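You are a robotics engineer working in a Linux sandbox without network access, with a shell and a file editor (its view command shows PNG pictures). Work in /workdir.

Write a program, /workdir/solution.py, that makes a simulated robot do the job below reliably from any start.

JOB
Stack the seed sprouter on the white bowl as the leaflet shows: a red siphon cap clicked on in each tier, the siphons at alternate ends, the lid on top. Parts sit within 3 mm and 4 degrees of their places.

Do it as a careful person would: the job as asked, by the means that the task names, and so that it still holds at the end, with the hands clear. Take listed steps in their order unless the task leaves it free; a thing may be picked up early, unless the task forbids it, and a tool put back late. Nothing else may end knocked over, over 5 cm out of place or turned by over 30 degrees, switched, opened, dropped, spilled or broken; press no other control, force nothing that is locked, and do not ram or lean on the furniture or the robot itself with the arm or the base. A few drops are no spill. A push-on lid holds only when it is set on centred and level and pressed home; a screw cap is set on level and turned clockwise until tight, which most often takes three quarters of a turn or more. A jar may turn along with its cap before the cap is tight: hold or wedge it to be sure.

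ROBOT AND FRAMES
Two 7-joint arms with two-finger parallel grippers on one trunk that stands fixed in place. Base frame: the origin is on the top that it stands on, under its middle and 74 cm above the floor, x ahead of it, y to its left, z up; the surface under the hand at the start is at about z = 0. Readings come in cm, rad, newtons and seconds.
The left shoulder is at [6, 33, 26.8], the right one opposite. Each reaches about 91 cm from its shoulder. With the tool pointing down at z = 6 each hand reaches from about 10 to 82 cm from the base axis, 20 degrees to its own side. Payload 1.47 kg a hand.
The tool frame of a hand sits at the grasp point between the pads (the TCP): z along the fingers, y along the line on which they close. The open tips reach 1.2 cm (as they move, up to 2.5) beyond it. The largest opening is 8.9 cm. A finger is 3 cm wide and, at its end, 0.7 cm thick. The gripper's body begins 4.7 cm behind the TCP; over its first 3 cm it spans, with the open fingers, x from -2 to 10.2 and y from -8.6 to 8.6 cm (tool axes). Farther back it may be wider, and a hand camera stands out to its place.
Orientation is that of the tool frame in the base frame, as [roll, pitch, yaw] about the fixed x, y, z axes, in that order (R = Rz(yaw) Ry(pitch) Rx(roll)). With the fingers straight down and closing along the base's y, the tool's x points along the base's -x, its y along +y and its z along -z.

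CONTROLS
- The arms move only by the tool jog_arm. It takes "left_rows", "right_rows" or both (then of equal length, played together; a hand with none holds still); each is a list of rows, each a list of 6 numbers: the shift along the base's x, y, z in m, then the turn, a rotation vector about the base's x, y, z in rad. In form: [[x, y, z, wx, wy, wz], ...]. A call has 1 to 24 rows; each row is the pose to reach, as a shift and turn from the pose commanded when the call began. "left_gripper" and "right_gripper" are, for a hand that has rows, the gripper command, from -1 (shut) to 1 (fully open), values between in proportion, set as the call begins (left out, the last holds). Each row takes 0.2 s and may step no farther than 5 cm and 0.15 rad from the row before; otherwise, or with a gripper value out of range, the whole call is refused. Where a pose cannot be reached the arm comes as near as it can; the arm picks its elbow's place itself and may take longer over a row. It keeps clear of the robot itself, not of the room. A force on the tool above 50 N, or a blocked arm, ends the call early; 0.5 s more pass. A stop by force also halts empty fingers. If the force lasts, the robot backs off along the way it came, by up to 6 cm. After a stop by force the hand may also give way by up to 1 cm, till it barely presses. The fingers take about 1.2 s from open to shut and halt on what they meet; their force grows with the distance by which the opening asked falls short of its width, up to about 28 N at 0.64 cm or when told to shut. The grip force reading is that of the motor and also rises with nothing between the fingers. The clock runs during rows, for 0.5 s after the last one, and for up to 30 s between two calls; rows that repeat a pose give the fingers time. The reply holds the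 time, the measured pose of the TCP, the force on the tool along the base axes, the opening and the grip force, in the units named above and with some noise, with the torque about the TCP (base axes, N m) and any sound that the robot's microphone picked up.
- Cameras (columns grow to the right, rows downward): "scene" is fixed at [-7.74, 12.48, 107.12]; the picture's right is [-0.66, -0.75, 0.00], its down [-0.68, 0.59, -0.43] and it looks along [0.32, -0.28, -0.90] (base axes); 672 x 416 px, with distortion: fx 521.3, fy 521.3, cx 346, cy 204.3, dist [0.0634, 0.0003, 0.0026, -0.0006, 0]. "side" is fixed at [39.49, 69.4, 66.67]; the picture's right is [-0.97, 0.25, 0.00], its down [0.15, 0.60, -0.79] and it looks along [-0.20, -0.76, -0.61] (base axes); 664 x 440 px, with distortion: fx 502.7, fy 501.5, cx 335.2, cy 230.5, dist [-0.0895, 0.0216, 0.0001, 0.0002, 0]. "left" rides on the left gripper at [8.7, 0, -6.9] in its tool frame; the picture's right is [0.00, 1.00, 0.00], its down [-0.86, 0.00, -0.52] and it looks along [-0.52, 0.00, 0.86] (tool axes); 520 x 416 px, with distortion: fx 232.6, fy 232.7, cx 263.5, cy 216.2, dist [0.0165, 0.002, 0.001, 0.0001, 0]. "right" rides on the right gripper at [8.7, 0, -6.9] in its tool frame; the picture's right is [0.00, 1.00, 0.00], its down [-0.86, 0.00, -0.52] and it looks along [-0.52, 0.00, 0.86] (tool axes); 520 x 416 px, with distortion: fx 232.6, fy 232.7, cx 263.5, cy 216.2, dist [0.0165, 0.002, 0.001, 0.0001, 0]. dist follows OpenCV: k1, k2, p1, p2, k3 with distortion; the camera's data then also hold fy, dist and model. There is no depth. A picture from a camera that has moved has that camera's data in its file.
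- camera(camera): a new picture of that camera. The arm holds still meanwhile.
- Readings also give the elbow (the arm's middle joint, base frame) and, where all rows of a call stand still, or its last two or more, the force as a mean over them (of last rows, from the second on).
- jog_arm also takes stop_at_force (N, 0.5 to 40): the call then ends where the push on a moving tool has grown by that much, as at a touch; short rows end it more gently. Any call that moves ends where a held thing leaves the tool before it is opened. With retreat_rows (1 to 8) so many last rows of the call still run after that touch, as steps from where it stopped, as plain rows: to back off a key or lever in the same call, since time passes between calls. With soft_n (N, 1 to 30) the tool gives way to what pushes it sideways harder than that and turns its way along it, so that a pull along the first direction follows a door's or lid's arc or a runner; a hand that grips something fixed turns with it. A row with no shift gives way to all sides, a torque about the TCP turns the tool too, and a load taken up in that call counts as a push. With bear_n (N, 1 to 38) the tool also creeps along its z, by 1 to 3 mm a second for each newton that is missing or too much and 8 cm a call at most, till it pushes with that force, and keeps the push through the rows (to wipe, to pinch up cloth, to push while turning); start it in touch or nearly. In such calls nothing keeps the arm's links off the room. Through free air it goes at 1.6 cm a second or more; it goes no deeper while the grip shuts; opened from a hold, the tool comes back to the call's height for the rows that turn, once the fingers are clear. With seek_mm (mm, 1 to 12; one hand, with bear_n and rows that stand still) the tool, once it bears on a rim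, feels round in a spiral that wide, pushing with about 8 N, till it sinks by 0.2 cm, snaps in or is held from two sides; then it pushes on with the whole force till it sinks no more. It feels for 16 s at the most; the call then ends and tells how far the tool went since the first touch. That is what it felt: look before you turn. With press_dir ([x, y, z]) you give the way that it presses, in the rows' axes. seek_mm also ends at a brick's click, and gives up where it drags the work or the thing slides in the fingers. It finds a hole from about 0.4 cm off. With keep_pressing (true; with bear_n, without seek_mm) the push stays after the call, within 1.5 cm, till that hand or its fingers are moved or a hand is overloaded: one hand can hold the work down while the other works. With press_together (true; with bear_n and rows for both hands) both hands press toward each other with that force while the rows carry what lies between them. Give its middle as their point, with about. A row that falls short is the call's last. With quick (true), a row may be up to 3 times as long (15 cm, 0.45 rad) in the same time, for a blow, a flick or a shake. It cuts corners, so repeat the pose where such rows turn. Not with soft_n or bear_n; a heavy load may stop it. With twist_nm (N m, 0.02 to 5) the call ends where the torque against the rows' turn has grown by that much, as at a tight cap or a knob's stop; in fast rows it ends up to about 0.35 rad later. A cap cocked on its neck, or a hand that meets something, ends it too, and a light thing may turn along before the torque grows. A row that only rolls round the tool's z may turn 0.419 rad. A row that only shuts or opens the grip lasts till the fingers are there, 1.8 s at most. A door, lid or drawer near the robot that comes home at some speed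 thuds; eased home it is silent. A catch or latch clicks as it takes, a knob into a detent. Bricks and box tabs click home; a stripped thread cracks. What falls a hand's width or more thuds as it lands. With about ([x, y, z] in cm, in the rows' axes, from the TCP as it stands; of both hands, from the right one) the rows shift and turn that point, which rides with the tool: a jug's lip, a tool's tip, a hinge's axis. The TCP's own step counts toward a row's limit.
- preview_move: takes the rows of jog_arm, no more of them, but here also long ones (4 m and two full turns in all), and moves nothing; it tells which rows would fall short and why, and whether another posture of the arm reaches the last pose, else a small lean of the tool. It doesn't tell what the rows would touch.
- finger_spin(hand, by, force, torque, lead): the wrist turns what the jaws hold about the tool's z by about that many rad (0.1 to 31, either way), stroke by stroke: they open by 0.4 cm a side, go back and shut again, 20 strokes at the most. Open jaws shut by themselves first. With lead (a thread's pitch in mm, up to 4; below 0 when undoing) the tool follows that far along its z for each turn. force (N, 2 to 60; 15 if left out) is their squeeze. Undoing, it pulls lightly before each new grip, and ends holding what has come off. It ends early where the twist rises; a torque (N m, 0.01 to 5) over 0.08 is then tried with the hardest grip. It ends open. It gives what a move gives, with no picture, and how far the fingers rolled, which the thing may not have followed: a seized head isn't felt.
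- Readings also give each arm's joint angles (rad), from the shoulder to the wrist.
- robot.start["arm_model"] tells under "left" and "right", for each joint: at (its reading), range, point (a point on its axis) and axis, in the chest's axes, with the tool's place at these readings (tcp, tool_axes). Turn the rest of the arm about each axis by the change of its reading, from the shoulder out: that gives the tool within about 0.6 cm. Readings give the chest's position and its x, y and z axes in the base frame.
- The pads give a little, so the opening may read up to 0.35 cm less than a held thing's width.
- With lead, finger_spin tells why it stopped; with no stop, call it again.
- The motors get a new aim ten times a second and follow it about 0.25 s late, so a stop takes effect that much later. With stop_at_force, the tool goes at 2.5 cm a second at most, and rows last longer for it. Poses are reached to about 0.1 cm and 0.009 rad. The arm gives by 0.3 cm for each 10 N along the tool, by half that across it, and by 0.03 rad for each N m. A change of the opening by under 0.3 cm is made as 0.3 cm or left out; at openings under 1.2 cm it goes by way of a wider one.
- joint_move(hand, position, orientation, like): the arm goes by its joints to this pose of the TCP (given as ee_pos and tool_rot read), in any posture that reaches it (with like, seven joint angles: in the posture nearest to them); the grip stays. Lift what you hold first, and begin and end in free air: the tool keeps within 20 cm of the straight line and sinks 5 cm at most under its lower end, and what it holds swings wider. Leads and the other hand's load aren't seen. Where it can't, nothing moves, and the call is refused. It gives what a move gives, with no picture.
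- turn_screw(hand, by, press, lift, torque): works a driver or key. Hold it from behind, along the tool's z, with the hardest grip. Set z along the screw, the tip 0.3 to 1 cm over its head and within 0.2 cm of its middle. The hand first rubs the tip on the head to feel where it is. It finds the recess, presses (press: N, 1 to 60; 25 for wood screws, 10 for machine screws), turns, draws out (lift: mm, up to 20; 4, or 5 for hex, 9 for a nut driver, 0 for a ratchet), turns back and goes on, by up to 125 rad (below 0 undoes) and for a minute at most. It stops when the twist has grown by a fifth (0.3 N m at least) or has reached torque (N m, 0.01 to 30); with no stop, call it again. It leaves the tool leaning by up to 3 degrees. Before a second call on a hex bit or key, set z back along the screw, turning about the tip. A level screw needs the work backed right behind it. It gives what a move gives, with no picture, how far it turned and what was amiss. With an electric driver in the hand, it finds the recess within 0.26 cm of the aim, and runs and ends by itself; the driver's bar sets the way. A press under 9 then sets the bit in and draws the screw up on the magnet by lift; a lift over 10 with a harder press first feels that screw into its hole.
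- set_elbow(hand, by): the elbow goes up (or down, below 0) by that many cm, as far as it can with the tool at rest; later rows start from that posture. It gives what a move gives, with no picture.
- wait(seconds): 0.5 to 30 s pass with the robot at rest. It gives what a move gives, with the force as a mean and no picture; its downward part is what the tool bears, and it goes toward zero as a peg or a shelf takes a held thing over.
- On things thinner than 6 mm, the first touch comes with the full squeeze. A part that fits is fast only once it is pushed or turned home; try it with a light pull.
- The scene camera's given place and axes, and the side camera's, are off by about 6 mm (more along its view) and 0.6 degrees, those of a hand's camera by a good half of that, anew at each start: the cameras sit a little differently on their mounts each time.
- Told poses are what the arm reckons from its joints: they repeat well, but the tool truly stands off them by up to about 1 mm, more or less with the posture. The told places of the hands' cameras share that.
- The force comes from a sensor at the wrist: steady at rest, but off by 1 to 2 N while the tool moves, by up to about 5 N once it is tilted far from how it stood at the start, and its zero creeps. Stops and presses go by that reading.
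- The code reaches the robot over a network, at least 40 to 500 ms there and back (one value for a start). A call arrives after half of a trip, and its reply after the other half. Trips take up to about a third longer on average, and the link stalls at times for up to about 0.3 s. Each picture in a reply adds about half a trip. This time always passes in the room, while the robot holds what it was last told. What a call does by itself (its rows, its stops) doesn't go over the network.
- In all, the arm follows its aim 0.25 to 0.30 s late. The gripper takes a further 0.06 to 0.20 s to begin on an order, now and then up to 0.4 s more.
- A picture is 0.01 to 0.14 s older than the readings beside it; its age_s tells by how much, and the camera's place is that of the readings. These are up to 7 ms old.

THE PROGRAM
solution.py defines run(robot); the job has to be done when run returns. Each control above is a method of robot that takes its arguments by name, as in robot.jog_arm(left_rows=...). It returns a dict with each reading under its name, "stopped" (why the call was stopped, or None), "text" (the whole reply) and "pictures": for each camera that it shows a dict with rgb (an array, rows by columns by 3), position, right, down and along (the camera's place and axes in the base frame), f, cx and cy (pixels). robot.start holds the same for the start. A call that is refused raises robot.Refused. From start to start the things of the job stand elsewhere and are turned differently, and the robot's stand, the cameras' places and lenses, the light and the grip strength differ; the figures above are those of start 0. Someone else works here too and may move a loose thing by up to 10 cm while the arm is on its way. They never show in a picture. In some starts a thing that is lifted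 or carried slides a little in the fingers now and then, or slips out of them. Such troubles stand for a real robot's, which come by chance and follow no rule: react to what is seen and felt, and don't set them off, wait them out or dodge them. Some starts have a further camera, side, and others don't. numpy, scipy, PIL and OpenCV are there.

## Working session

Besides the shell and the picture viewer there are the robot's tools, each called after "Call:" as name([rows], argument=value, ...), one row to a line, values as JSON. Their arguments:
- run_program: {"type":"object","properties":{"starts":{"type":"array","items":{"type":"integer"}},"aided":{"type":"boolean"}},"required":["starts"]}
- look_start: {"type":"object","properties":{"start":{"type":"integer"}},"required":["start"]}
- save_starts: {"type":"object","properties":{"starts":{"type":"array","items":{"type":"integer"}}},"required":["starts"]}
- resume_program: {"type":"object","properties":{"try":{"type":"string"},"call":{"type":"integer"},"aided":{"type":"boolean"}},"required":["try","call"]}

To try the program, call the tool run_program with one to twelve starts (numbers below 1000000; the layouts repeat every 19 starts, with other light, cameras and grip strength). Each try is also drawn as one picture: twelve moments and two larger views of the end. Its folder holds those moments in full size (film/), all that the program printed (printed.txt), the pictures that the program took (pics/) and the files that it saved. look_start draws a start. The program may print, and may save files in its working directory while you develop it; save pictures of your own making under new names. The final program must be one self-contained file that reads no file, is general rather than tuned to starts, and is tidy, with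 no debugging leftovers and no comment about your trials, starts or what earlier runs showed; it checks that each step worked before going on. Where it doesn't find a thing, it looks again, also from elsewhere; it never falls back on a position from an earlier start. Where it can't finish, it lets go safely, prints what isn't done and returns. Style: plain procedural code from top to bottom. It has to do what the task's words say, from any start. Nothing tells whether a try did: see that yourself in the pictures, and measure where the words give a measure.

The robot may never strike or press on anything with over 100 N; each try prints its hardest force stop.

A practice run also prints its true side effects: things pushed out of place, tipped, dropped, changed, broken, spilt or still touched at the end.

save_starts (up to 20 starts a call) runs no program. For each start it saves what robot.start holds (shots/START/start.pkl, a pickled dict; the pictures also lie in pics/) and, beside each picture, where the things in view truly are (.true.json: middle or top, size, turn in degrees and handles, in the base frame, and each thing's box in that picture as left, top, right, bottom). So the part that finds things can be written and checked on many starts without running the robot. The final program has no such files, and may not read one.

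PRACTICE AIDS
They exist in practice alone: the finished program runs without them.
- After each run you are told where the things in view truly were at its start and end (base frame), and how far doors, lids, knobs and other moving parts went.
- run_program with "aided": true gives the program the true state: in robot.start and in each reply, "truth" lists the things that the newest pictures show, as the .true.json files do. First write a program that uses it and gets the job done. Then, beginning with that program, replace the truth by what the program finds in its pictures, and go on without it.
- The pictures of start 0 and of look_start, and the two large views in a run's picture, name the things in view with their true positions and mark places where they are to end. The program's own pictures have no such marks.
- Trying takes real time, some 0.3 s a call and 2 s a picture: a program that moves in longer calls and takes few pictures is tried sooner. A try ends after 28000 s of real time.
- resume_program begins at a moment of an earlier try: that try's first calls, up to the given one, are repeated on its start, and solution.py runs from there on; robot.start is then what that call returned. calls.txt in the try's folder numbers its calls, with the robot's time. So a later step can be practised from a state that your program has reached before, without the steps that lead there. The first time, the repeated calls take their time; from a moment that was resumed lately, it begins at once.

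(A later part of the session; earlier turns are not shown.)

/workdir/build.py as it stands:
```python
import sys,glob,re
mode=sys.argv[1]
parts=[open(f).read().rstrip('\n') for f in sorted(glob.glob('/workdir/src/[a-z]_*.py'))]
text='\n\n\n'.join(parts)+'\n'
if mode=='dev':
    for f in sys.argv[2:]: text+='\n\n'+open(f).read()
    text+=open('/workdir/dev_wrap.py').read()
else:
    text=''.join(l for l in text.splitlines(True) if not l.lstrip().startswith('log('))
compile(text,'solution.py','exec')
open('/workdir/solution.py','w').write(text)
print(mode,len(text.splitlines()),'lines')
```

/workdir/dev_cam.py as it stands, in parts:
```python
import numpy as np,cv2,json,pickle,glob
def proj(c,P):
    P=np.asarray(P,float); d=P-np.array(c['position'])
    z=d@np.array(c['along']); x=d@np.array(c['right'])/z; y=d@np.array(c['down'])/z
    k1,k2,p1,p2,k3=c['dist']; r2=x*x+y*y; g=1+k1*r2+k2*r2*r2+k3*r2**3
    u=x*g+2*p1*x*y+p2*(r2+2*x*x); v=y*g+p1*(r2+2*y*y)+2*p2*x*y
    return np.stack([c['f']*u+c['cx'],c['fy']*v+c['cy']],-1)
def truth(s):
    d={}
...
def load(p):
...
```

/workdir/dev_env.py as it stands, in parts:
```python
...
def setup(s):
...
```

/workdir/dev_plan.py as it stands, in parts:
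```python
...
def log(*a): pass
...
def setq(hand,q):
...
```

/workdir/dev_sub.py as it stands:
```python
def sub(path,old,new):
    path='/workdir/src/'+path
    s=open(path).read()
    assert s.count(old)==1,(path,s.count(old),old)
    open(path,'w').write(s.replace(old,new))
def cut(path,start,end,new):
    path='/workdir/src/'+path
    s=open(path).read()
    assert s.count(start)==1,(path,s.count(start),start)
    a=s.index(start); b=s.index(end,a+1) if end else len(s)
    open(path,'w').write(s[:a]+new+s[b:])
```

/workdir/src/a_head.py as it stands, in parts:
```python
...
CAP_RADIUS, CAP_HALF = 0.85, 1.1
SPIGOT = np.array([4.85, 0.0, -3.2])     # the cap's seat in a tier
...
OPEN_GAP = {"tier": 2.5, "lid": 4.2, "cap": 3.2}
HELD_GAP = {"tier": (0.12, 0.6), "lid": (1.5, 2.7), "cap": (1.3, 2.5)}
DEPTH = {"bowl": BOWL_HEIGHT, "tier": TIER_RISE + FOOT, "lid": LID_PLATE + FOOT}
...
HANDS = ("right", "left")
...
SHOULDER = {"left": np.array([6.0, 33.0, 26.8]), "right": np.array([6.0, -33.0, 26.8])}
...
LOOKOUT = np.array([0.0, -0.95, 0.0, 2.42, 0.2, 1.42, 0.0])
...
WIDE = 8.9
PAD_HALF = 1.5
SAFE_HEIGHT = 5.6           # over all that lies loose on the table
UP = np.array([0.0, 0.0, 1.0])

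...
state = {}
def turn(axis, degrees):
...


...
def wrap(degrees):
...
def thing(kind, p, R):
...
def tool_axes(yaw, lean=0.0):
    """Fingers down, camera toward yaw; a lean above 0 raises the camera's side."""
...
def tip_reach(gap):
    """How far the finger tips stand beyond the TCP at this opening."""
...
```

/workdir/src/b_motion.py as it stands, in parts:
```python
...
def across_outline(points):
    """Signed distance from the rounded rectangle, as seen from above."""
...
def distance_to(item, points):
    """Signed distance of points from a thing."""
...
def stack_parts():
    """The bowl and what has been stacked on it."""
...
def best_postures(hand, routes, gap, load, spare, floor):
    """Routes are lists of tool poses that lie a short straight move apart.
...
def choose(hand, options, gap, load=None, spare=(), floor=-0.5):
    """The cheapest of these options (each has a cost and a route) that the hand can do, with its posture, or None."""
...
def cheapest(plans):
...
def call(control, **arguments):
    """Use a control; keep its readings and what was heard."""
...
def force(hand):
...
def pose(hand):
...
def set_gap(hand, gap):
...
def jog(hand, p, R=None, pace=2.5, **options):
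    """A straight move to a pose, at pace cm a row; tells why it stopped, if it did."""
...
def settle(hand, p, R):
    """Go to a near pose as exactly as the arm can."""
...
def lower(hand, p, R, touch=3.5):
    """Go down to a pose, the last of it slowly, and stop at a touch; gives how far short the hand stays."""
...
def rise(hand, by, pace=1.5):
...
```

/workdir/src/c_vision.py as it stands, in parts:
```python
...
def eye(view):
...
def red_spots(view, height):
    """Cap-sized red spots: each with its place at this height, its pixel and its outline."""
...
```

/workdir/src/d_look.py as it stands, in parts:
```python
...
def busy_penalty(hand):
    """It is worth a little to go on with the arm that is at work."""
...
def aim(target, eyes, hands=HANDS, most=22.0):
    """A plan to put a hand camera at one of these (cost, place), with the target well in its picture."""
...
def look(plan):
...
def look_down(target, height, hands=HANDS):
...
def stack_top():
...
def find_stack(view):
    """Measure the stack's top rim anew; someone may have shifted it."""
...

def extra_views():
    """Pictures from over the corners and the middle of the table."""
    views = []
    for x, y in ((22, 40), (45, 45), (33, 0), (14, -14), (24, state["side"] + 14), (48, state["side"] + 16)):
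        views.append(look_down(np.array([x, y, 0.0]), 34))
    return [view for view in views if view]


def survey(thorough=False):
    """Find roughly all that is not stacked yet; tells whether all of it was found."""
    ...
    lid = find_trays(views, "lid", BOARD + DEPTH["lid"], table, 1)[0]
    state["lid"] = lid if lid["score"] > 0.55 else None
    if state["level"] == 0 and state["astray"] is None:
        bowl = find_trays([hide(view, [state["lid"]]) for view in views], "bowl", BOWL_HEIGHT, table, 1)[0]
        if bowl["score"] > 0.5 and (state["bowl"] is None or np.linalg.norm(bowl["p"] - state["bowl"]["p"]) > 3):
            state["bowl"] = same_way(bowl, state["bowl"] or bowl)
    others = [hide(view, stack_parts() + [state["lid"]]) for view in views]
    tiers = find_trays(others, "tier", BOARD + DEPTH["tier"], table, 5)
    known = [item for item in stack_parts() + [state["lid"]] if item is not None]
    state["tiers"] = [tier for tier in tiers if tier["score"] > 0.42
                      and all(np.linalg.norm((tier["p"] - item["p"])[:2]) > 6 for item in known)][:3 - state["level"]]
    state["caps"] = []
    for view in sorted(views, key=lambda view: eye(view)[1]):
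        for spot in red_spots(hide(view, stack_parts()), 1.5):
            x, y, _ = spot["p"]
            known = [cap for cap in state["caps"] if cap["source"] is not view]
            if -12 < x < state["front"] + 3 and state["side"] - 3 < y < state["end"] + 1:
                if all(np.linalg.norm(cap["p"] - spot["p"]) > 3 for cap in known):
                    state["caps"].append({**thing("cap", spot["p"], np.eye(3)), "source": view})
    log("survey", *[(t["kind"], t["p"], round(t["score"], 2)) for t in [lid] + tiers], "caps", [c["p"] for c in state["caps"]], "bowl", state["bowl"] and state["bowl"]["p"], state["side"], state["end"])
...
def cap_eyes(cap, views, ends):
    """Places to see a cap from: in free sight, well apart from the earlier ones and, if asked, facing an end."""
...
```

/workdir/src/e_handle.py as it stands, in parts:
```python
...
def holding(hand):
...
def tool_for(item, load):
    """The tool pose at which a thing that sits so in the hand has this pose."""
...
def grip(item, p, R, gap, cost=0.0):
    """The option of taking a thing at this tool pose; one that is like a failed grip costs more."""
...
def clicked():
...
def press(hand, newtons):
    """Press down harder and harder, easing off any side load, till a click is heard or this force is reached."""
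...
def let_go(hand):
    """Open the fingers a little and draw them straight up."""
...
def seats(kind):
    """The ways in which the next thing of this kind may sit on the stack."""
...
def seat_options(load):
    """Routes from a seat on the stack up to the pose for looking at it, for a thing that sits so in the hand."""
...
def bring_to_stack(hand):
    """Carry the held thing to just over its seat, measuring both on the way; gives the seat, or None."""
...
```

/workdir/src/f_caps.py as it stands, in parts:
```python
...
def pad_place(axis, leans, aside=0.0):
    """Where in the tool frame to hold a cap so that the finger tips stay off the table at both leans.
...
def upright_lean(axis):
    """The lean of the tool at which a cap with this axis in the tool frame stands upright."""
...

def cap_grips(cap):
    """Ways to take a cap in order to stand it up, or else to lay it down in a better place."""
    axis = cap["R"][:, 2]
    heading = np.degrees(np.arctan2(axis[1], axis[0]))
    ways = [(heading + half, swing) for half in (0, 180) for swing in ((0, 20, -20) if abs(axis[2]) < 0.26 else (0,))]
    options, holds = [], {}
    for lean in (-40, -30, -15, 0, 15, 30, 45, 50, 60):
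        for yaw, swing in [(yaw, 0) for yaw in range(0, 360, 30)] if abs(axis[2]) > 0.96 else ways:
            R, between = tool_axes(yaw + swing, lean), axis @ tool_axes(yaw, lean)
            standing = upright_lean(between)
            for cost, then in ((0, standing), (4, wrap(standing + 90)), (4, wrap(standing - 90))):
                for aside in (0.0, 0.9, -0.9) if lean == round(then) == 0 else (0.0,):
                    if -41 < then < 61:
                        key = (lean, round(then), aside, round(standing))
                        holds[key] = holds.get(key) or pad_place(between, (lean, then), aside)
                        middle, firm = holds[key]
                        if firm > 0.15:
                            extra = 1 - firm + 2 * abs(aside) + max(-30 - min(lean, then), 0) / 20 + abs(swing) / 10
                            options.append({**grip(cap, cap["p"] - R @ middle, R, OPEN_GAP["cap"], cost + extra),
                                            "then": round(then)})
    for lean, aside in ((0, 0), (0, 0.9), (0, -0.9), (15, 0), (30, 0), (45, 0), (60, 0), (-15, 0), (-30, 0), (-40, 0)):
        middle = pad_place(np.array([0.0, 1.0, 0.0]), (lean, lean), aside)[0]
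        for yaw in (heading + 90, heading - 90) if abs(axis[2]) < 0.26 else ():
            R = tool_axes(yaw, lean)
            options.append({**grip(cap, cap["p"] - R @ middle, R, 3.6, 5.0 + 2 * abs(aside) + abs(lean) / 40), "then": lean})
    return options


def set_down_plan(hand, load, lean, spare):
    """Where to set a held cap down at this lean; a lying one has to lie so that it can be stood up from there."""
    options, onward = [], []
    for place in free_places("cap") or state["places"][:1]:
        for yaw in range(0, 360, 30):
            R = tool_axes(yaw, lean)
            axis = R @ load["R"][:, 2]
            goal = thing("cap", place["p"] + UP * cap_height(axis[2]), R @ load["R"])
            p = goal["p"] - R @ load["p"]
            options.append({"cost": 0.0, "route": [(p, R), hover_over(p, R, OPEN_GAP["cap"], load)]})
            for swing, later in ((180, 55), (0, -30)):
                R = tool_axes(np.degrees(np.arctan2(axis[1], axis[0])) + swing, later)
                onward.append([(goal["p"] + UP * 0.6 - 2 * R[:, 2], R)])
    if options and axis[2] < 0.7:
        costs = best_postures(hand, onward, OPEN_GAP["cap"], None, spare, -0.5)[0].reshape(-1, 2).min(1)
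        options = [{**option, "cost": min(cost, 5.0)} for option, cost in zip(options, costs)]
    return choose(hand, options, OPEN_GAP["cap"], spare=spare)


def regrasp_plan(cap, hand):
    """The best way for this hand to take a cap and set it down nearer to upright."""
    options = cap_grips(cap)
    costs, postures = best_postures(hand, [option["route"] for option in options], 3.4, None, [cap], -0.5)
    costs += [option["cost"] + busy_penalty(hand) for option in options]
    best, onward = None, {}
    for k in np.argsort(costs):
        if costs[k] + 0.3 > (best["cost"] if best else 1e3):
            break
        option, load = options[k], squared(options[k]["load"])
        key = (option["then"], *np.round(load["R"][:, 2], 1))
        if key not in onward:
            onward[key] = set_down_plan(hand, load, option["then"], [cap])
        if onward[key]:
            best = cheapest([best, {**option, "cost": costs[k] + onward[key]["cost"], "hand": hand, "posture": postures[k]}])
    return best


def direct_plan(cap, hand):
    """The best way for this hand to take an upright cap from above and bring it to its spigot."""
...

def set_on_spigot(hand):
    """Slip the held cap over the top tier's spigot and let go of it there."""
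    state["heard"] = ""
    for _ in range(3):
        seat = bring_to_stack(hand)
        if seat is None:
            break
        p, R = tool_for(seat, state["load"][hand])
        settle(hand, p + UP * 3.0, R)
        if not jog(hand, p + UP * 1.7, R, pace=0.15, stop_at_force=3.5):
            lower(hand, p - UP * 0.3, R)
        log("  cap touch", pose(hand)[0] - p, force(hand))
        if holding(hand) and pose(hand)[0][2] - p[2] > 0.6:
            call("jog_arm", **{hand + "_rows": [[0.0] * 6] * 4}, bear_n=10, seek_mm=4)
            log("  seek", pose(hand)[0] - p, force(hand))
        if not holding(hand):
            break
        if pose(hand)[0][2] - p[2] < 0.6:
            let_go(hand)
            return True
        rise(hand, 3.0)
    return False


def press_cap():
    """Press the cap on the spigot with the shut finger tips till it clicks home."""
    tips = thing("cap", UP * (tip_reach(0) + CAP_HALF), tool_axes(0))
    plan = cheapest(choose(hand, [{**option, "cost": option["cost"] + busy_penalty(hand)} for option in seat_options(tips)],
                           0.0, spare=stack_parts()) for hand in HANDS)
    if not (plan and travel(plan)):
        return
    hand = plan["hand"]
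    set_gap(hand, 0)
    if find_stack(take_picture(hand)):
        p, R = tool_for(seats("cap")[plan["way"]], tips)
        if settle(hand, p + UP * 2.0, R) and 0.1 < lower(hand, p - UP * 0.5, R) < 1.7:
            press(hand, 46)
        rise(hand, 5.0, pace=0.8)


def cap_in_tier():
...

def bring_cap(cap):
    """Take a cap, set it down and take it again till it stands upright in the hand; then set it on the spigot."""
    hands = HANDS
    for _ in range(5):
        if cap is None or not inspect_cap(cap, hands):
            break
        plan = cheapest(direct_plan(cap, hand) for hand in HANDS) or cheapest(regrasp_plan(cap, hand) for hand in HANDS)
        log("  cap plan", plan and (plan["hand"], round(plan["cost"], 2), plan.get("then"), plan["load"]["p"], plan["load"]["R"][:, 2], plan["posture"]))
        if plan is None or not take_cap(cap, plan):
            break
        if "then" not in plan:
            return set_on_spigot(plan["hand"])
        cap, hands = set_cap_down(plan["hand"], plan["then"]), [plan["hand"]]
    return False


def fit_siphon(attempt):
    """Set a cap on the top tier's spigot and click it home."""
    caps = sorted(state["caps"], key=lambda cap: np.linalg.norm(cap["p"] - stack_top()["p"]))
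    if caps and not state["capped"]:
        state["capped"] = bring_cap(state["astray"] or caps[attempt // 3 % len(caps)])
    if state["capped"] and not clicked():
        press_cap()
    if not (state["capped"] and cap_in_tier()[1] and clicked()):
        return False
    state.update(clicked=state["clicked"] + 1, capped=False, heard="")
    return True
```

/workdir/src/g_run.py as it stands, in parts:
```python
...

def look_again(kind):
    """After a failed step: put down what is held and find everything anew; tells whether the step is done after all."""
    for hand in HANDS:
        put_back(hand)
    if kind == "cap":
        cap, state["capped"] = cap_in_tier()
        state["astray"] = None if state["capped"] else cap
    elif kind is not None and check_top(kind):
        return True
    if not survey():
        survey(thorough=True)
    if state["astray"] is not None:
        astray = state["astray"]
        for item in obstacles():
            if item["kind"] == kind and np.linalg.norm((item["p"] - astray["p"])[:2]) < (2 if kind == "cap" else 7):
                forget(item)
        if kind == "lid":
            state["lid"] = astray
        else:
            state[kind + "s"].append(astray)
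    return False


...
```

```bash
cd /workdir && python - <<'EOF'
from dev_env import *
for s in range(19):
    T=truth(s); b=[t for t in T if t['name']=='siphon board'][0]
    print(s,'board',b['centre'],b['yaw'],b['size'],'bowl',[ (t['centre'][:2],t['yaw']) for t in T if t['name']=='drip bowl'][0],'caps',[(t['centre'],t['tilt']) for t in T if t['name']=='siphon cap'])
print([ (t['name'],t['centre'],t['size'],t['yaw']) for t in truth(0)])
EOF
```

```text
0 board [26.9, -34.4, 0.5] -90.0 [25.0, 24.0, 0.9] bowl ([23.4, -9.1], -172.0) caps [([17.7, -28.4, 2.0], 0), ([19.1, -32.2, 1.8], 90), ([16.7, -36.2, 1.8], 90)]
1 board [31.9, -19.4, 0.5] -90.0 [25.0, 24.0, 0.9] bowl ([32.2, 5.1], -122.0) caps [([22.9, -10.1, 1.8], 90), ([22.7, -19.4, 2.0], 0), ([26.9, -23.8, 1.8], 90)]
2 board [36.9, -29.4, 0.5] -90.0 [25.0, 24.0, 0.9] bowl ([40.4, -4.9], 72.0) caps [([29.3, -24.1, 1.8], 90), ([28.1, -32.3, 1.8], 90), ([22.8, -35.8, 1.1], 180)]
3 board [36.9, -29.4, 0.5] -90.0 [25.0, 24.0, 0.9] bowl ([38.8, -7.0], -170.0) caps [([29.0, -20.4, 1.8], 90), ([27.7, -29.4, 2.0], 0), ([20.6, -35.3, 0.9], 90)]
4 board [36.9, -19.4, 0.5] -90.0 [25.0, 24.0, 0.9] bowl ([33.4, 5.2], 113.0) caps [([27.6, -9.3, 1.8], 90), ([29.5, -17.8, 1.8], 90), ([23.1, -21.6, 1.1], 180)]
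5 board [36.9, -19.4, 0.5] -90.0 [25.0, 24.0, 0.9] bowl ([36.8, 4.9], -73.0) caps [([27.7, -13.4, 2.0], 0), ([30.8, -20.3, 1.8], 90), ([22.1, -29.7, 0.8], 90)]
6 board [36.6, -29.2, 0.5] -84.0 [25.0, 24.0, 0.9] bowl ([33.2, -3.4], -72.0) caps [([28.9, -23.3, 1.8], 90), ([28.0, -29.0, 1.8], 90), ([19.5, -39.4, 0.9], 90)]
7 board [37.1, -29.0, 0.5] -88.0 [25.0, 24.0, 0.9] bowl ([34.5, -4.8], -89.0) caps [([29.0, -17.5, 1.7], 90), ([27.9, -29.3, 2.0], 0), ([21.7, -36.1, 0.9], 90)]
8 board [27.0, -13.7, 0.5] -90.0 [25.0, 24.0, 0.9] bowl ([26.4, 11.2], -37.0) caps [([19.3, -1.8, 1.8], 90), ([17.8, -13.7, 2.0], 0), ([10.7, -23.7, 0.9], 90)]
9 board [36.9, -29.4, 0.5] -90.0 [25.0, 24.0, 0.9] bowl ([33.0, -4.8], -54.0) caps [([29.7, -20.1, 1.8], 90), ([30.0, -28.4, 1.8], 90), ([19.0, -36.2, 0.9], 90)]
10 board [26.7, -19.1, 0.5] -92.0 [25.0, 24.0, 0.9] bowl ([23.8, 5.0], 103.0) caps [([17.7, -12.8, 2.0], 0), ([18.1, -20.7, 1.8], 90), ([10.3, -23.3, 0.9], 90)]
11 board [28.0, -14.3, 0.5] -91.0 [25.0, 24.0, 0.9] bowl ([25.6, 9.7], -99.0) caps [([21.0, -6.4, 1.8], 90), ([18.8, -14.1, 2.0], 0), ([10.9, -21.4, 0.9], 90)]
12 board [31.9, -24.4, 0.5] -90.0 [25.0, 24.0, 0.9] bowl ([32.6, 0.1], 150.0) caps [([22.7, -18.4, 2.0], 0), ([22.7, -24.4, 2.0], 0), ([19.0, -27.5, 1.2], 121)]
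13 board [36.9, -19.4, 0.5] -90.0 [25.0, 24.0, 0.9] bowl ([35.5, 3.7], 23.0) caps [([27.7, -13.4, 2.0], 0), ([30.7, -21.8, 1.8], 90), ([20.8, -25.8, 0.9], 90)]
14 board [31.9, -29.4, 0.5] -90.0 [25.0, 24.0, 0.9] bowl ([27.2, -4.8], 41.0) caps [([25.2, -24.3, 1.8], 90), ([22.7, -29.4, 2.0], 0), ([24.2, -37.5, 1.8], 90)]
15 board [30.4, -19.8, 0.5] -97.0 [25.0, 24.0, 0.9] bowl ([29.4, 4.6], -94.0) caps [([23.0, -7.8, 1.8], 90), ([22.9, -15.8, 1.8], 90), ([17.1, -21.2, 0.9], 90)]
16 board [37.8, -26.5, 0.5] -92.0 [25.0, 24.0, 0.9] bowl ([35.8, -2.3], -109.0) caps [([29.0, -14.1, 1.8], 90), ([28.6, -26.2, 2.0], 0), ([28.5, -30.2, 1.8], 90)]
17 board [32.2, -23.3, 0.5] -90.0 [25.0, 24.0, 0.9] bowl ([34.1, 2.1], -145.0) caps [([23.2, -11.9, 1.8], 90), ([23.0, -23.3, 2.0], 0), ([15.0, -27.2, 0.9], 90)]
18 board [26.9, -19.4, 0.5] -90.0 [25.0, 24.0, 0.9] bowl ([24.8, 7.6], 94.0) caps [([17.9, -10.3, 1.8], 90), ([17.7, -19.4, 2.0], 0), ([11.4, -21.1, 0.9], 90)]
[('drip bowl', [23.4, -9.1, 2.4], [15.0, 10.0, 4.8], -172.0), ('sprouting tier', [25.7, 9.5, 2.9], [15.0, 10.0, 4.0], -138.0), ('sprouting tier', [34.5, 24.0, 2.9], [15.0, 10.0, 4.0], -13.0), ('sprouting tier', [29.9, -27.8, 2.9], [15.0, 10.0, 4.0], 0.0), ('sprouter lid', [36.8, -45.2, 2.4], [15.0, 10.0, 2.9], -164.0), ('siphon cap', [17.7, -28.4, 2.0], [1.7, 1.7, 2.2], -90.0), ('siphon cap', [19.1, -32.2, 1.8], [1.7, 1.7, 2.2], 22.0), ('siphon cap', [16.7, -36.2, 1.8], [1.7, 1.7, 2.2], 101.0), ('sprouter leaflet', [51.9, -10.0, 13.3], [42.0, 19.3, 26.5], -93.0), ('siphon board', [26.9, -34.4, 0.5], [25.0, 24.0, 0.9], -90.0), ('tray board', [27.7, 14.5, 0.5], [25.0, 18.0, 0.9], -102.0)]
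```

```bash
cd /workdir && python - <<'EOF'
import cv2,numpy as np,glob
ims=[]
for s in (0,10,12,15,2,18):
    f=glob.glob(f'/workdir/shots/{s}/pics/*scene.png')[0]; im=cv2.imread(f); im=cv2.resize(im,(672,416)); cv2.putText(im,str(s),(5,25),0,0.8,(0,255,255),2); ims.append(im)
cv2.imwrite('/workdir/v/t.png',np.vstack([np.hstack(ims[i:i+2]) for i in (0,2,4)]))
EOF
```

```text
(no output)
```

View /workdir/v/t.png

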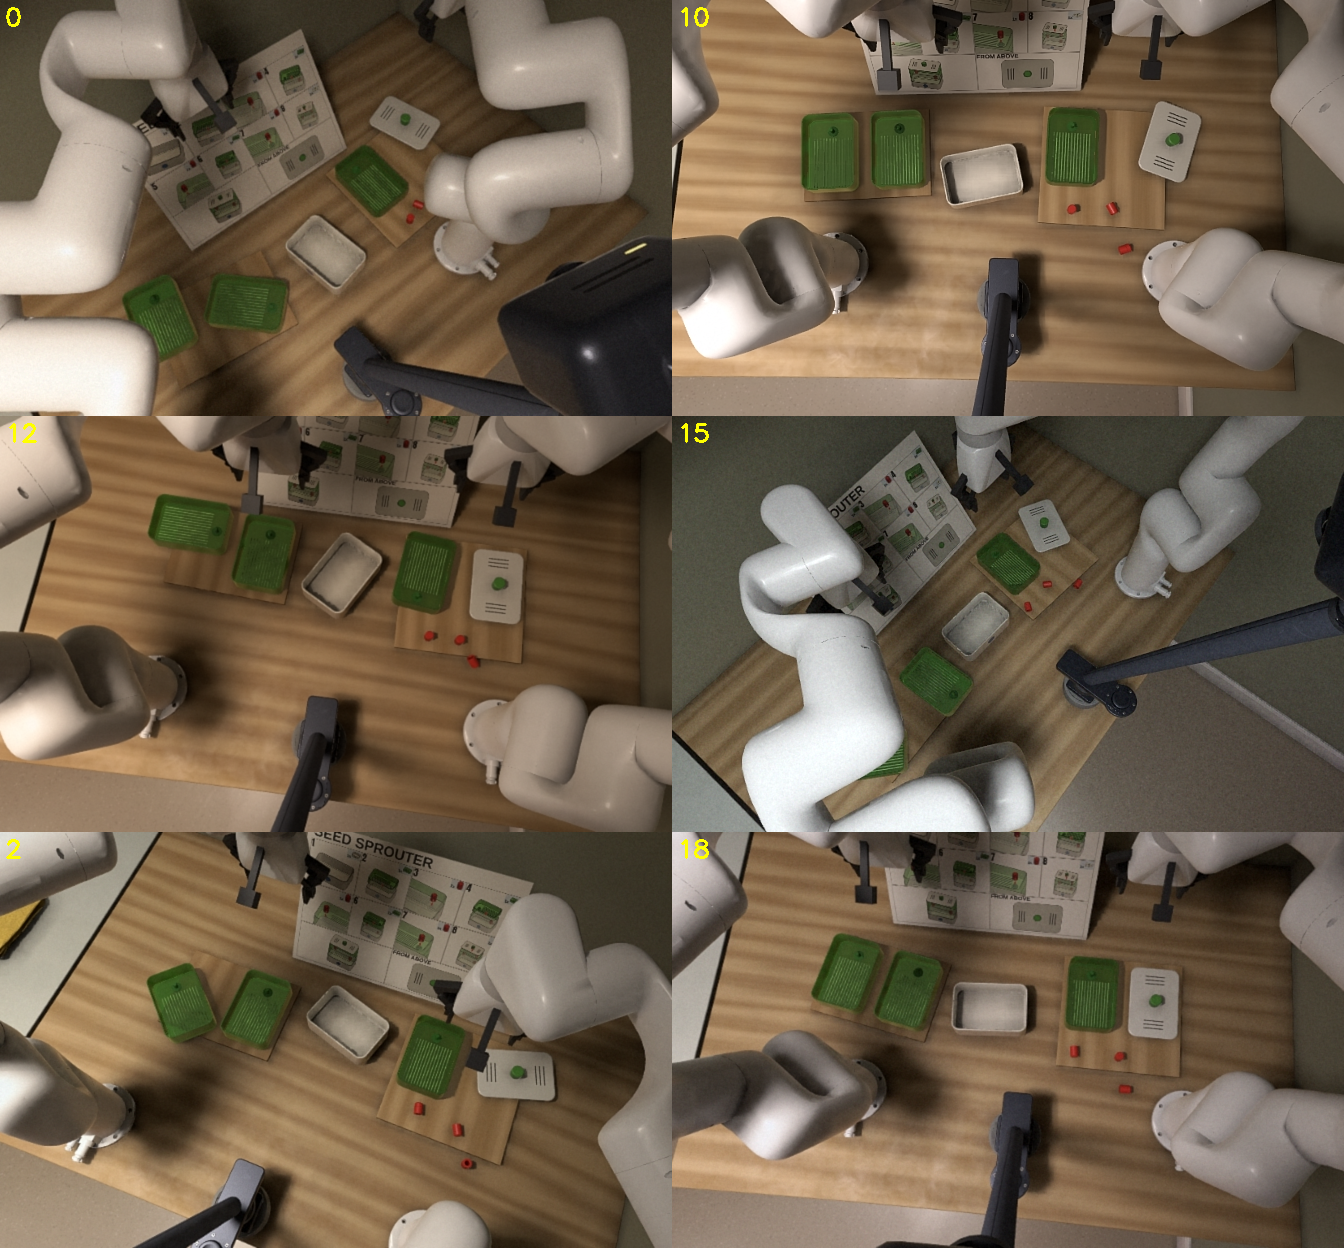

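```bash
cd /workdir && cat > dev_cov.py <<'EOF'
from dev_plan import *
rng=np.random.default_rng(int(sys.argv[1])); N=int(sys.argv[2]); res=[]
for k in range(N):
    s=int(rng.choice([0,8,10,11,17,18,12,9])); setup(s); state.update(failed=[],places=[],clicked=0,astray=None,unreached={'left':[],'right':[]})
    for t in state['tiers']: state['places'].append({**t,'p':t['p']-UP*4})
    state.update(tiers=[],caps=[],level=3); setq('right',LOOKOUT)
    d=rng.uniform(10.3,16); a=np.radians(rng.uniform(-35,80)); tilt=rng.choice([90,90,90,90,0,180,121,59]); z={90:0.85,0:1.1,180:1.1}.get(tilt,1.25)+0.9*(rng.random()<0.3 and tilt%90==0)
    p=np.array([6+d*np.cos(a),-33+d*np.sin(a),z]); yaw=rng.uniform(-180,180)
    if p[1]<state['side']+8 or distance_to(state['lid'],p)<3: continue
    cap=thing('cap',p,turn('z',yaw)@turn('y',tilt)); state['caps']=[cap]
    pl=cheapest(direct_plan(cap,h) for h in HANDS) or cheapest(regrasp_plan(cap,h) for h in HANDS)
    v1=aim(cap['p'],cap_eyes(cap,[],False))
    res.append(pl is not None)
    if not pl or not v1: print('FAIL' if not pl else 'NOVIEW',s,'d %.1f az %.0f z %.1f tilt %d yaw %.0f rel %.0f'%(d,np.degrees(a),z,tilt,yaw,wrap(yaw-np.degrees(a))),flush=True)
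print(np.mean(res),len(res))
EOF
(OMP_NUM_THREADS=1 python dev_cov.py 1 150 > /tmp/p1.txt 2>&1 &  OMP_NUM_THREADS=1 python dev_cov.py 2 150 > /tmp/p2.txt 2>&1; wait); cat /tmp/p1.txt /tmp/p2.txt | sort -k10,10n -k4,4n
```

```text
0.8389261744966443 149
0.8445945945945946 148
FAIL 18 d 10.5 az 14 z 1.2 tilt 59 yaw 83 rel 70
FAIL 11 d 10.6 az -11 z 1.2 tilt 59 yaw 97 rel 108
FAIL 17 d 10.9 az 33 z 1.2 tilt 59 yaw -106 rel -139
FAIL 10 d 11.6 az -15 z 1.2 tilt 59 yaw -107 rel -92
FAIL 8 d 11.7 az 39 z 1.2 tilt 59 yaw 71 rel 32
FAIL 8 d 12.3 az 42 z 1.2 tilt 59 yaw -85 rel -127
FAIL 11 d 12.5 az 22 z 1.2 tilt 59 yaw 116 rel 94
FAIL 12 d 12.6 az 25 z 1.2 tilt 59 yaw -59 rel -84
FAIL 10 d 12.7 az -5 z 1.2 tilt 59 yaw -76 rel -72
FAIL 12 d 13.0 az 41 z 1.2 tilt 59 yaw -68 rel -109
FAIL 12 d 13.7 az 76 z 1.2 tilt 59 yaw 138 rel 61
FAIL 10 d 13.8 az 72 z 1.2 tilt 59 yaw 153 rel 81
FAIL 0 d 14.3 az 50 z 1.2 tilt 59 yaw -84 rel -134
FAIL 10 d 14.5 az 60 z 1.2 tilt 59 yaw -82 rel -143
FAIL 0 d 15.8 az 39 z 1.2 tilt 59 yaw 76 rel 37
FAIL 18 d 15.8 az 79 z 1.2 tilt 59 yaw 118 rel 38
FAIL 17 d 10.3 az 69 z 0.8 tilt 90 yaw -106 rel -175
FAIL 0 d 10.4 az 60 z 1.8 tilt 90 yaw -159 rel 141
FAIL 11 d 10.4 az 68 z 0.8 tilt 90 yaw -116 rel 176
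FAIL 11 d 10.5 az 54 z 0.8 tilt 90 yaw -99 rel -152
FAIL 9 d 10.6 az 65 z 0.8 tilt 90 yaw -65 rel -130
FAIL 12 d 10.8 az 76 z 0.8 tilt 90 yaw -58 rel -134
FAIL 0 d 11.0 az 76 z 0.8 tilt 90 yaw 120 rel 44
FAIL 0 d 11.8 az 71 z 0.8 tilt 90 yaw -17 rel -89
FAIL 0 d 12.0 az 72 z 0.8 tilt 90 yaw -175 rel 113
FAIL 0 d 12.9 az 63 z 0.8 tilt 90 yaw 37 rel -27
FAIL 17 d 13.7 az 79 z 0.8 tilt 90 yaw 176 rel 97
FAIL 0 d 15.4 az 75 z 1.8 tilt 90 yaw -125 rel 160
FAIL 17 d 10.6 az 60 z 1.2 tilt 121 yaw 153 rel 92
FAIL 18 d 10.7 az -19 z 1.2 tilt 121 yaw 74 rel 93
FAIL 8 d 11.6 az 63 z 1.2 tilt 121 yaw -108 rel -170
FAIL 12 d 11.7 az -1 z 1.2 tilt 121 yaw -50 rel -49
FAIL 18 d 11.8 az 37 z 1.2 tilt 121 yaw 140 rel 103
FAIL 0 d 11.9 az 21 z 1.2 tilt 121 yaw 166 rel 145
FAIL 10 d 12.0 az 53 z 1.2 tilt 121 yaw -126 rel -180
FAIL 9 d 12.1 az 50 z 1.2 tilt 121 yaw -73 rel -123
FAIL 9 d 12.3 az 7 z 1.2 tilt 121 yaw -160 rel -167
FAIL 18 d 12.4 az 39 z 1.2 tilt 121 yaw -43 rel -81
FAIL 11 d 12.8 az -35 z 1.2 tilt 121 yaw 94 rel 128
FAIL 9 d 12.8 az -4 z 1.2 tilt 121 yaw 178 rel -179
FAIL 18 d 13.1 az 63 z 1.2 tilt 121 yaw -93 rel -156
FAIL 9 d 13.2 az -28 z 1.2 tilt 121 yaw -87 rel -59
FAIL 12 d 13.4 az 3 z 1.2 tilt 121 yaw -71 rel -74
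FAIL 11 d 13.8 az 63 z 1.2 tilt 121 yaw 124 rel 62
FAIL 8 d 13.9 az 7 z 1.2 tilt 121 yaw -170 rel -177
FAIL 8 d 14.1 az 62 z 1.2 tilt 121 yaw -172 rel 126
FAIL 11 d 14.6 az -20 z 1.2 tilt 121 yaw 119 rel 140
```

```bash
cd /workdir && python - <<'EOF'
from dev_sub import *
cut('f_caps.py','def cap_grips(cap):','def set_down_plan','''def turning_grips(cap):
    """Ways to take a cap across its side in order to stand it up, or to turn it halfway there."""
    axis = cap["R"][:, 2]
    heading = np.degrees(np.arctan2(axis[1], axis[0]))
    options, holds = [], {}
    for lean in LEANS:
        for yaw in range(0, 360, 30) if abs(axis[2]) > 0.96 else (heading, heading + 180):
            R = tool_axes(yaw, lean)
            standing = upright_lean(axis @ R)
            for cost, then in ((0, round(standing)), (4, round(wrap(standing + 90))), (4, round(wrap(standing - 90)))):
                for aside in (0.0, 0.9, -0.9) if lean == then == 0 else (0.0,):
                    if min(LEANS) <= then <= max(LEANS):
                        key = (lean, then, aside, round(standing))
                        holds[key] = holds.get(key) or pad_place(axis @ R, (lean, then), aside)
                        middle, firm = holds[key]
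                        if firm > 0.15:
                            extra = 1 - firm + 2 * abs(aside) + max(-30 - min(lean, then), 0) / 20
                            options.append({**grip(cap, cap["p"] - R @ middle, R, OPEN_GAP["cap"], cost + extra), "then": then})
    return options


def carrying_grips(cap):
    """Ways to take a cap anyhow, best across its side or its ends, only to lay it down in a better place."""
    axis = cap["R"][:, 2]
    heading = np.degrees(np.arctan2(axis[1], axis[0]))
    options = []
    for lean, aside in [(lean, 0.0) for lean in LEANS] + [(0, 0.9), (0, -0.9)]:
        middle = pad_place(np.array([0.0, 1.0, 0.0]), (lean, lean), aside)[0]
        for swing in range(0, 360, 15):
            R = tool_axes(heading + swing, lean)
            across = abs(axis @ R[:, 1])
            cost = 5.5 + 2 * abs(aside) + abs(lean) / 40 + 8 * across * np.sqrt(max(1 - across ** 2, 0))
            options.append({**grip(cap, cap["p"] - R @ middle, R, 3.7, cost), "then": lean})
    return options


''')
sub('f_caps.py','''def regrasp_plan(cap, hand):
    """The best way for this hand to take a cap and set it down nearer to upright."""
    options = cap_grips(cap)
    costs, postures = best_postures(hand, [option["route"] for option in options], 3.4, None, [cap], -0.5)
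''','''def regrasp_plan(cap, hand):
    """The best way for this hand to take a cap and set it down nearer to upright."""
    options = turning_grips(cap) + carrying_grips(cap)
    costs, postures = best_postures(hand, [option["route"] for option in options], 3.5, None, [cap], -0.5)
''')
sub('a_head.py','''"cap": (1.3, 2.5)}''','''"cap": (1.3, 2.95)}''')
sub('a_head.py','''PAD_HALF = 1.5
''','''PAD_HALF = 1.5
LEANS = (-40, -30, -15, 0, 15, 30, 45, 50, 60)      # of the tool, in degrees, at which it can work on the table
''')
EOF
(OMP_NUM_THREADS=1 python dev_cov.py 1 150 > /tmp/p1.txt 2>&1 &  OMP_NUM_THREADS=1 python dev_cov.py 2 150 > /tmp/p2.txt 2>&1; wait); cat /tmp/p1.txt /tmp/p2.txt | sort -k10,10n -k4,4n
```

```text
0.9864864864864865 148
1.0 149
FAIL 0 d 10.4 az 60 z 1.8 tilt 90 yaw -159 rel 141
FAIL 11 d 10.4 az 68 z 0.8 tilt 90 yaw -116 rel 176
```

```bash
cd /workdir && python - <<'EOF'
from dev_sub import *
cut('f_caps.py','def set_on_spigot(hand):','def bring_cap(cap):','''def set_on_spigot(hand):
    """Slip the held cap over the top tier's spigot and let go of it there."""
    state["heard"] = ""
    for _ in range(2):
        seat = bring_to_stack(hand)
        if seat is None:
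            break
        p, R = tool_for(seat, state["load"][hand])
        settle(hand, p + UP * 3.0, R)
        if not jog(hand, p + UP * 1.7, R, pace=0.15, stop_at_force=3.5):
            lower(hand, p - UP * 0.4, R)
        log("  cap touch", pose(hand)[0] - p, force(hand))
        if holding(hand) and 0.6 < pose(hand)[0][2] - p[2] < 2.2:
            call("jog_arm", **{hand + "_rows": [[0.0] * 6] * 4}, bear_n=10, seek_mm=5)
            log("  seek", pose(hand)[0] - p, force(hand))
        if not holding(hand):
            break
        if pose(hand)[0][2] - p[2] < 0.6:
            let_go(hand)
            return True
        rise(hand, 3.0)
    return False


def cap_in_tier(view):
    """The cap that a picture shows in the top tier, if any, and whether it is on the spigot."""
    top = stack_top()
    for spot in red_spots(view, top["p"][2] - 1.8):
        where = (spot["p"] - top["p"]) @ top["R"]
        if across_outline(where) < 0:
            log("  cap in tier", where, spot["area"])
            return thing("cap", spot["p"], np.eye(3)), np.linalg.norm((where - SPIGOT)[:2]) < 0.45
    return None, False


def press_cap():
    """Press the cap on the spigot with the shut finger tips till it clicks home."""
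    tips = thing("cap", UP * (tip_reach(0) + CAP_HALF), tool_axes(0))
    plan = cheapest(choose(hand, [{**option, "cost": option["cost"] + busy_penalty(hand)} for option in seat_options(tips)],
                           0.0, spare=stack_parts()) for hand in HANDS)
    view = look(plan)
    if view and find_stack(view) and cap_in_tier(view)[1]:
        hand = plan["hand"]
        set_gap(hand, 0)
        p, R = tool_for(seats("cap")[plan["way"]], tips)
        if settle(hand, p + UP * 2.0, R) and 0.1 < lower(hand, p - UP * 0.5, R) < 1.4:
            press(hand, 46)
        rise(hand, 5.0, pace=0.8)


''')
sub('f_caps.py','''    if not (state["capped"] and cap_in_tier()[1] and clicked()):
        return False
''','''    view = look_at_stack() if state["capped"] and clicked() else None
    if not (view and cap_in_tier(view)[1]):
        return False
''')
sub('d_look.py','''def extra_views():''','''def look_at_stack():
    """A picture from above in which the stack was found, or None."""
    for height in (18, 23, 30):
        view = look_down(stack_top()["p"], height)
        if view and find_stack(view):
            return view
    return None


def extra_views():''')
sub('d_look.py','''    known = [item for item in stack_parts() + [state["lid"]] if item is not None]
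    state["tiers"] = [tier for tier in tiers if tier["score"] > 0.42
                      and all(np.linalg.norm((tier["p"] - item["p"])[:2]) > 6 for item in known)][:3 - state["level"]]
''','''    taken = [item["p"] for item in stack_parts() + [state["lid"]] if item is not None] + list(SHOULDER.values())
    state["tiers"] = [tier for tier in tiers if tier["score"] > 0.42
                      and all(np.linalg.norm((tier["p"] - p)[:2]) > 6 for p in taken)][:3 - state["level"]]
''')
sub('g_run.py','''        cap, state["capped"] = cap_in_tier()
        state["astray"] = None if state["capped"] else cap
''','''        view = look_at_stack()
        if view:
            cap, state["capped"] = cap_in_tier(view)
            state["astray"] = None if state["capped"] else cap
''')
sub('g_run.py','def look_again(kind):','def look_again(kind, thorough):')
sub('g_run.py','''    if not survey():
        survey(thorough=True)
''','''    if thorough or not survey():
        survey(thorough=True)
''')
sub('g_run.py','look_again(kind):\n                state','look_again(kind, attempt % 4 == 3):\n                state')
EOF
python build.py dev && (OMP_NUM_THREADS=1 python dev_plan.py 0 10 12 15 18 > /tmp/p1.txt 2>&1; cat /tmp/p1.txt)
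```

```text
dev 1892 lines
0 Tr0.8(1,1) | C0:Sr[-30>-30]1.6(2,1) Dl1.2(1) | Tl0.5(1,2) | C90:Sl[60>-30]1.9(2,3) Dl0.4(1) | Tl0.4(1,1) | C90:Ll[-30>-30e]7.9(1,2) Sl[60>-30]1.9(3,3) Dl0.5(1) | Lidr1.0(1) 3s
10 Tr0.3(1,1) | C0:Dl1.2(1) | Tl0.4(1,1) | C90:Ll[15>15]5.0(1,1) Sr[60>-30]2.9(1,3) Dr0.3(1) | Tr0.3(1,1) | C90:Lr[-40>-40e]11.0(3,1) Sr[-30>60]2.6(1,2) Dr0.6(3) | Lidr0.4(1) 3s
12 Tr0.3(1,1) | C0:Dl1.1(1) | Tl0.5(1,1) | C0:Dl0.3(1) | Tl0.3(2,1) | C121:Ll[-15>-15e]7.0(1,1) Ll[-30>1]5.0(2,2) Sr[60>-30]3.5(1,3) Dr0.5(1) | Lidr0.3(3) 3s
15 Tr0.5(1,1) | C90:Sr[60>-30]2.0(3,2) Dr0.3(1) | Tr0.6(1,2) | C90:Lr[-15>-15]5.1(2,1) Sr[-40>50]2.6(2,3) Dr0.5(3) | Tl1.1(1,1) | C90:Ll[15>15]5.3(2,1) Sl[-30>60]2.3(2,3) Sl[-15>-15]1.1(3,1) Dr1.1(1) | Lidr0.4(3) 4s
18 Tr0.3(1,1) | C90:Sl[-30>60]3.9(1,6) Dl0.6(3) | Tr1.3(1,1) | C0:Dl2.1(1) | Tl1.0(1,1) | C90:Lr[-30>-30]7.0(1,1) Sr[60>-30]1.9(3,2) Dr0.3(1) | Lidr1.0(1) 3s
```

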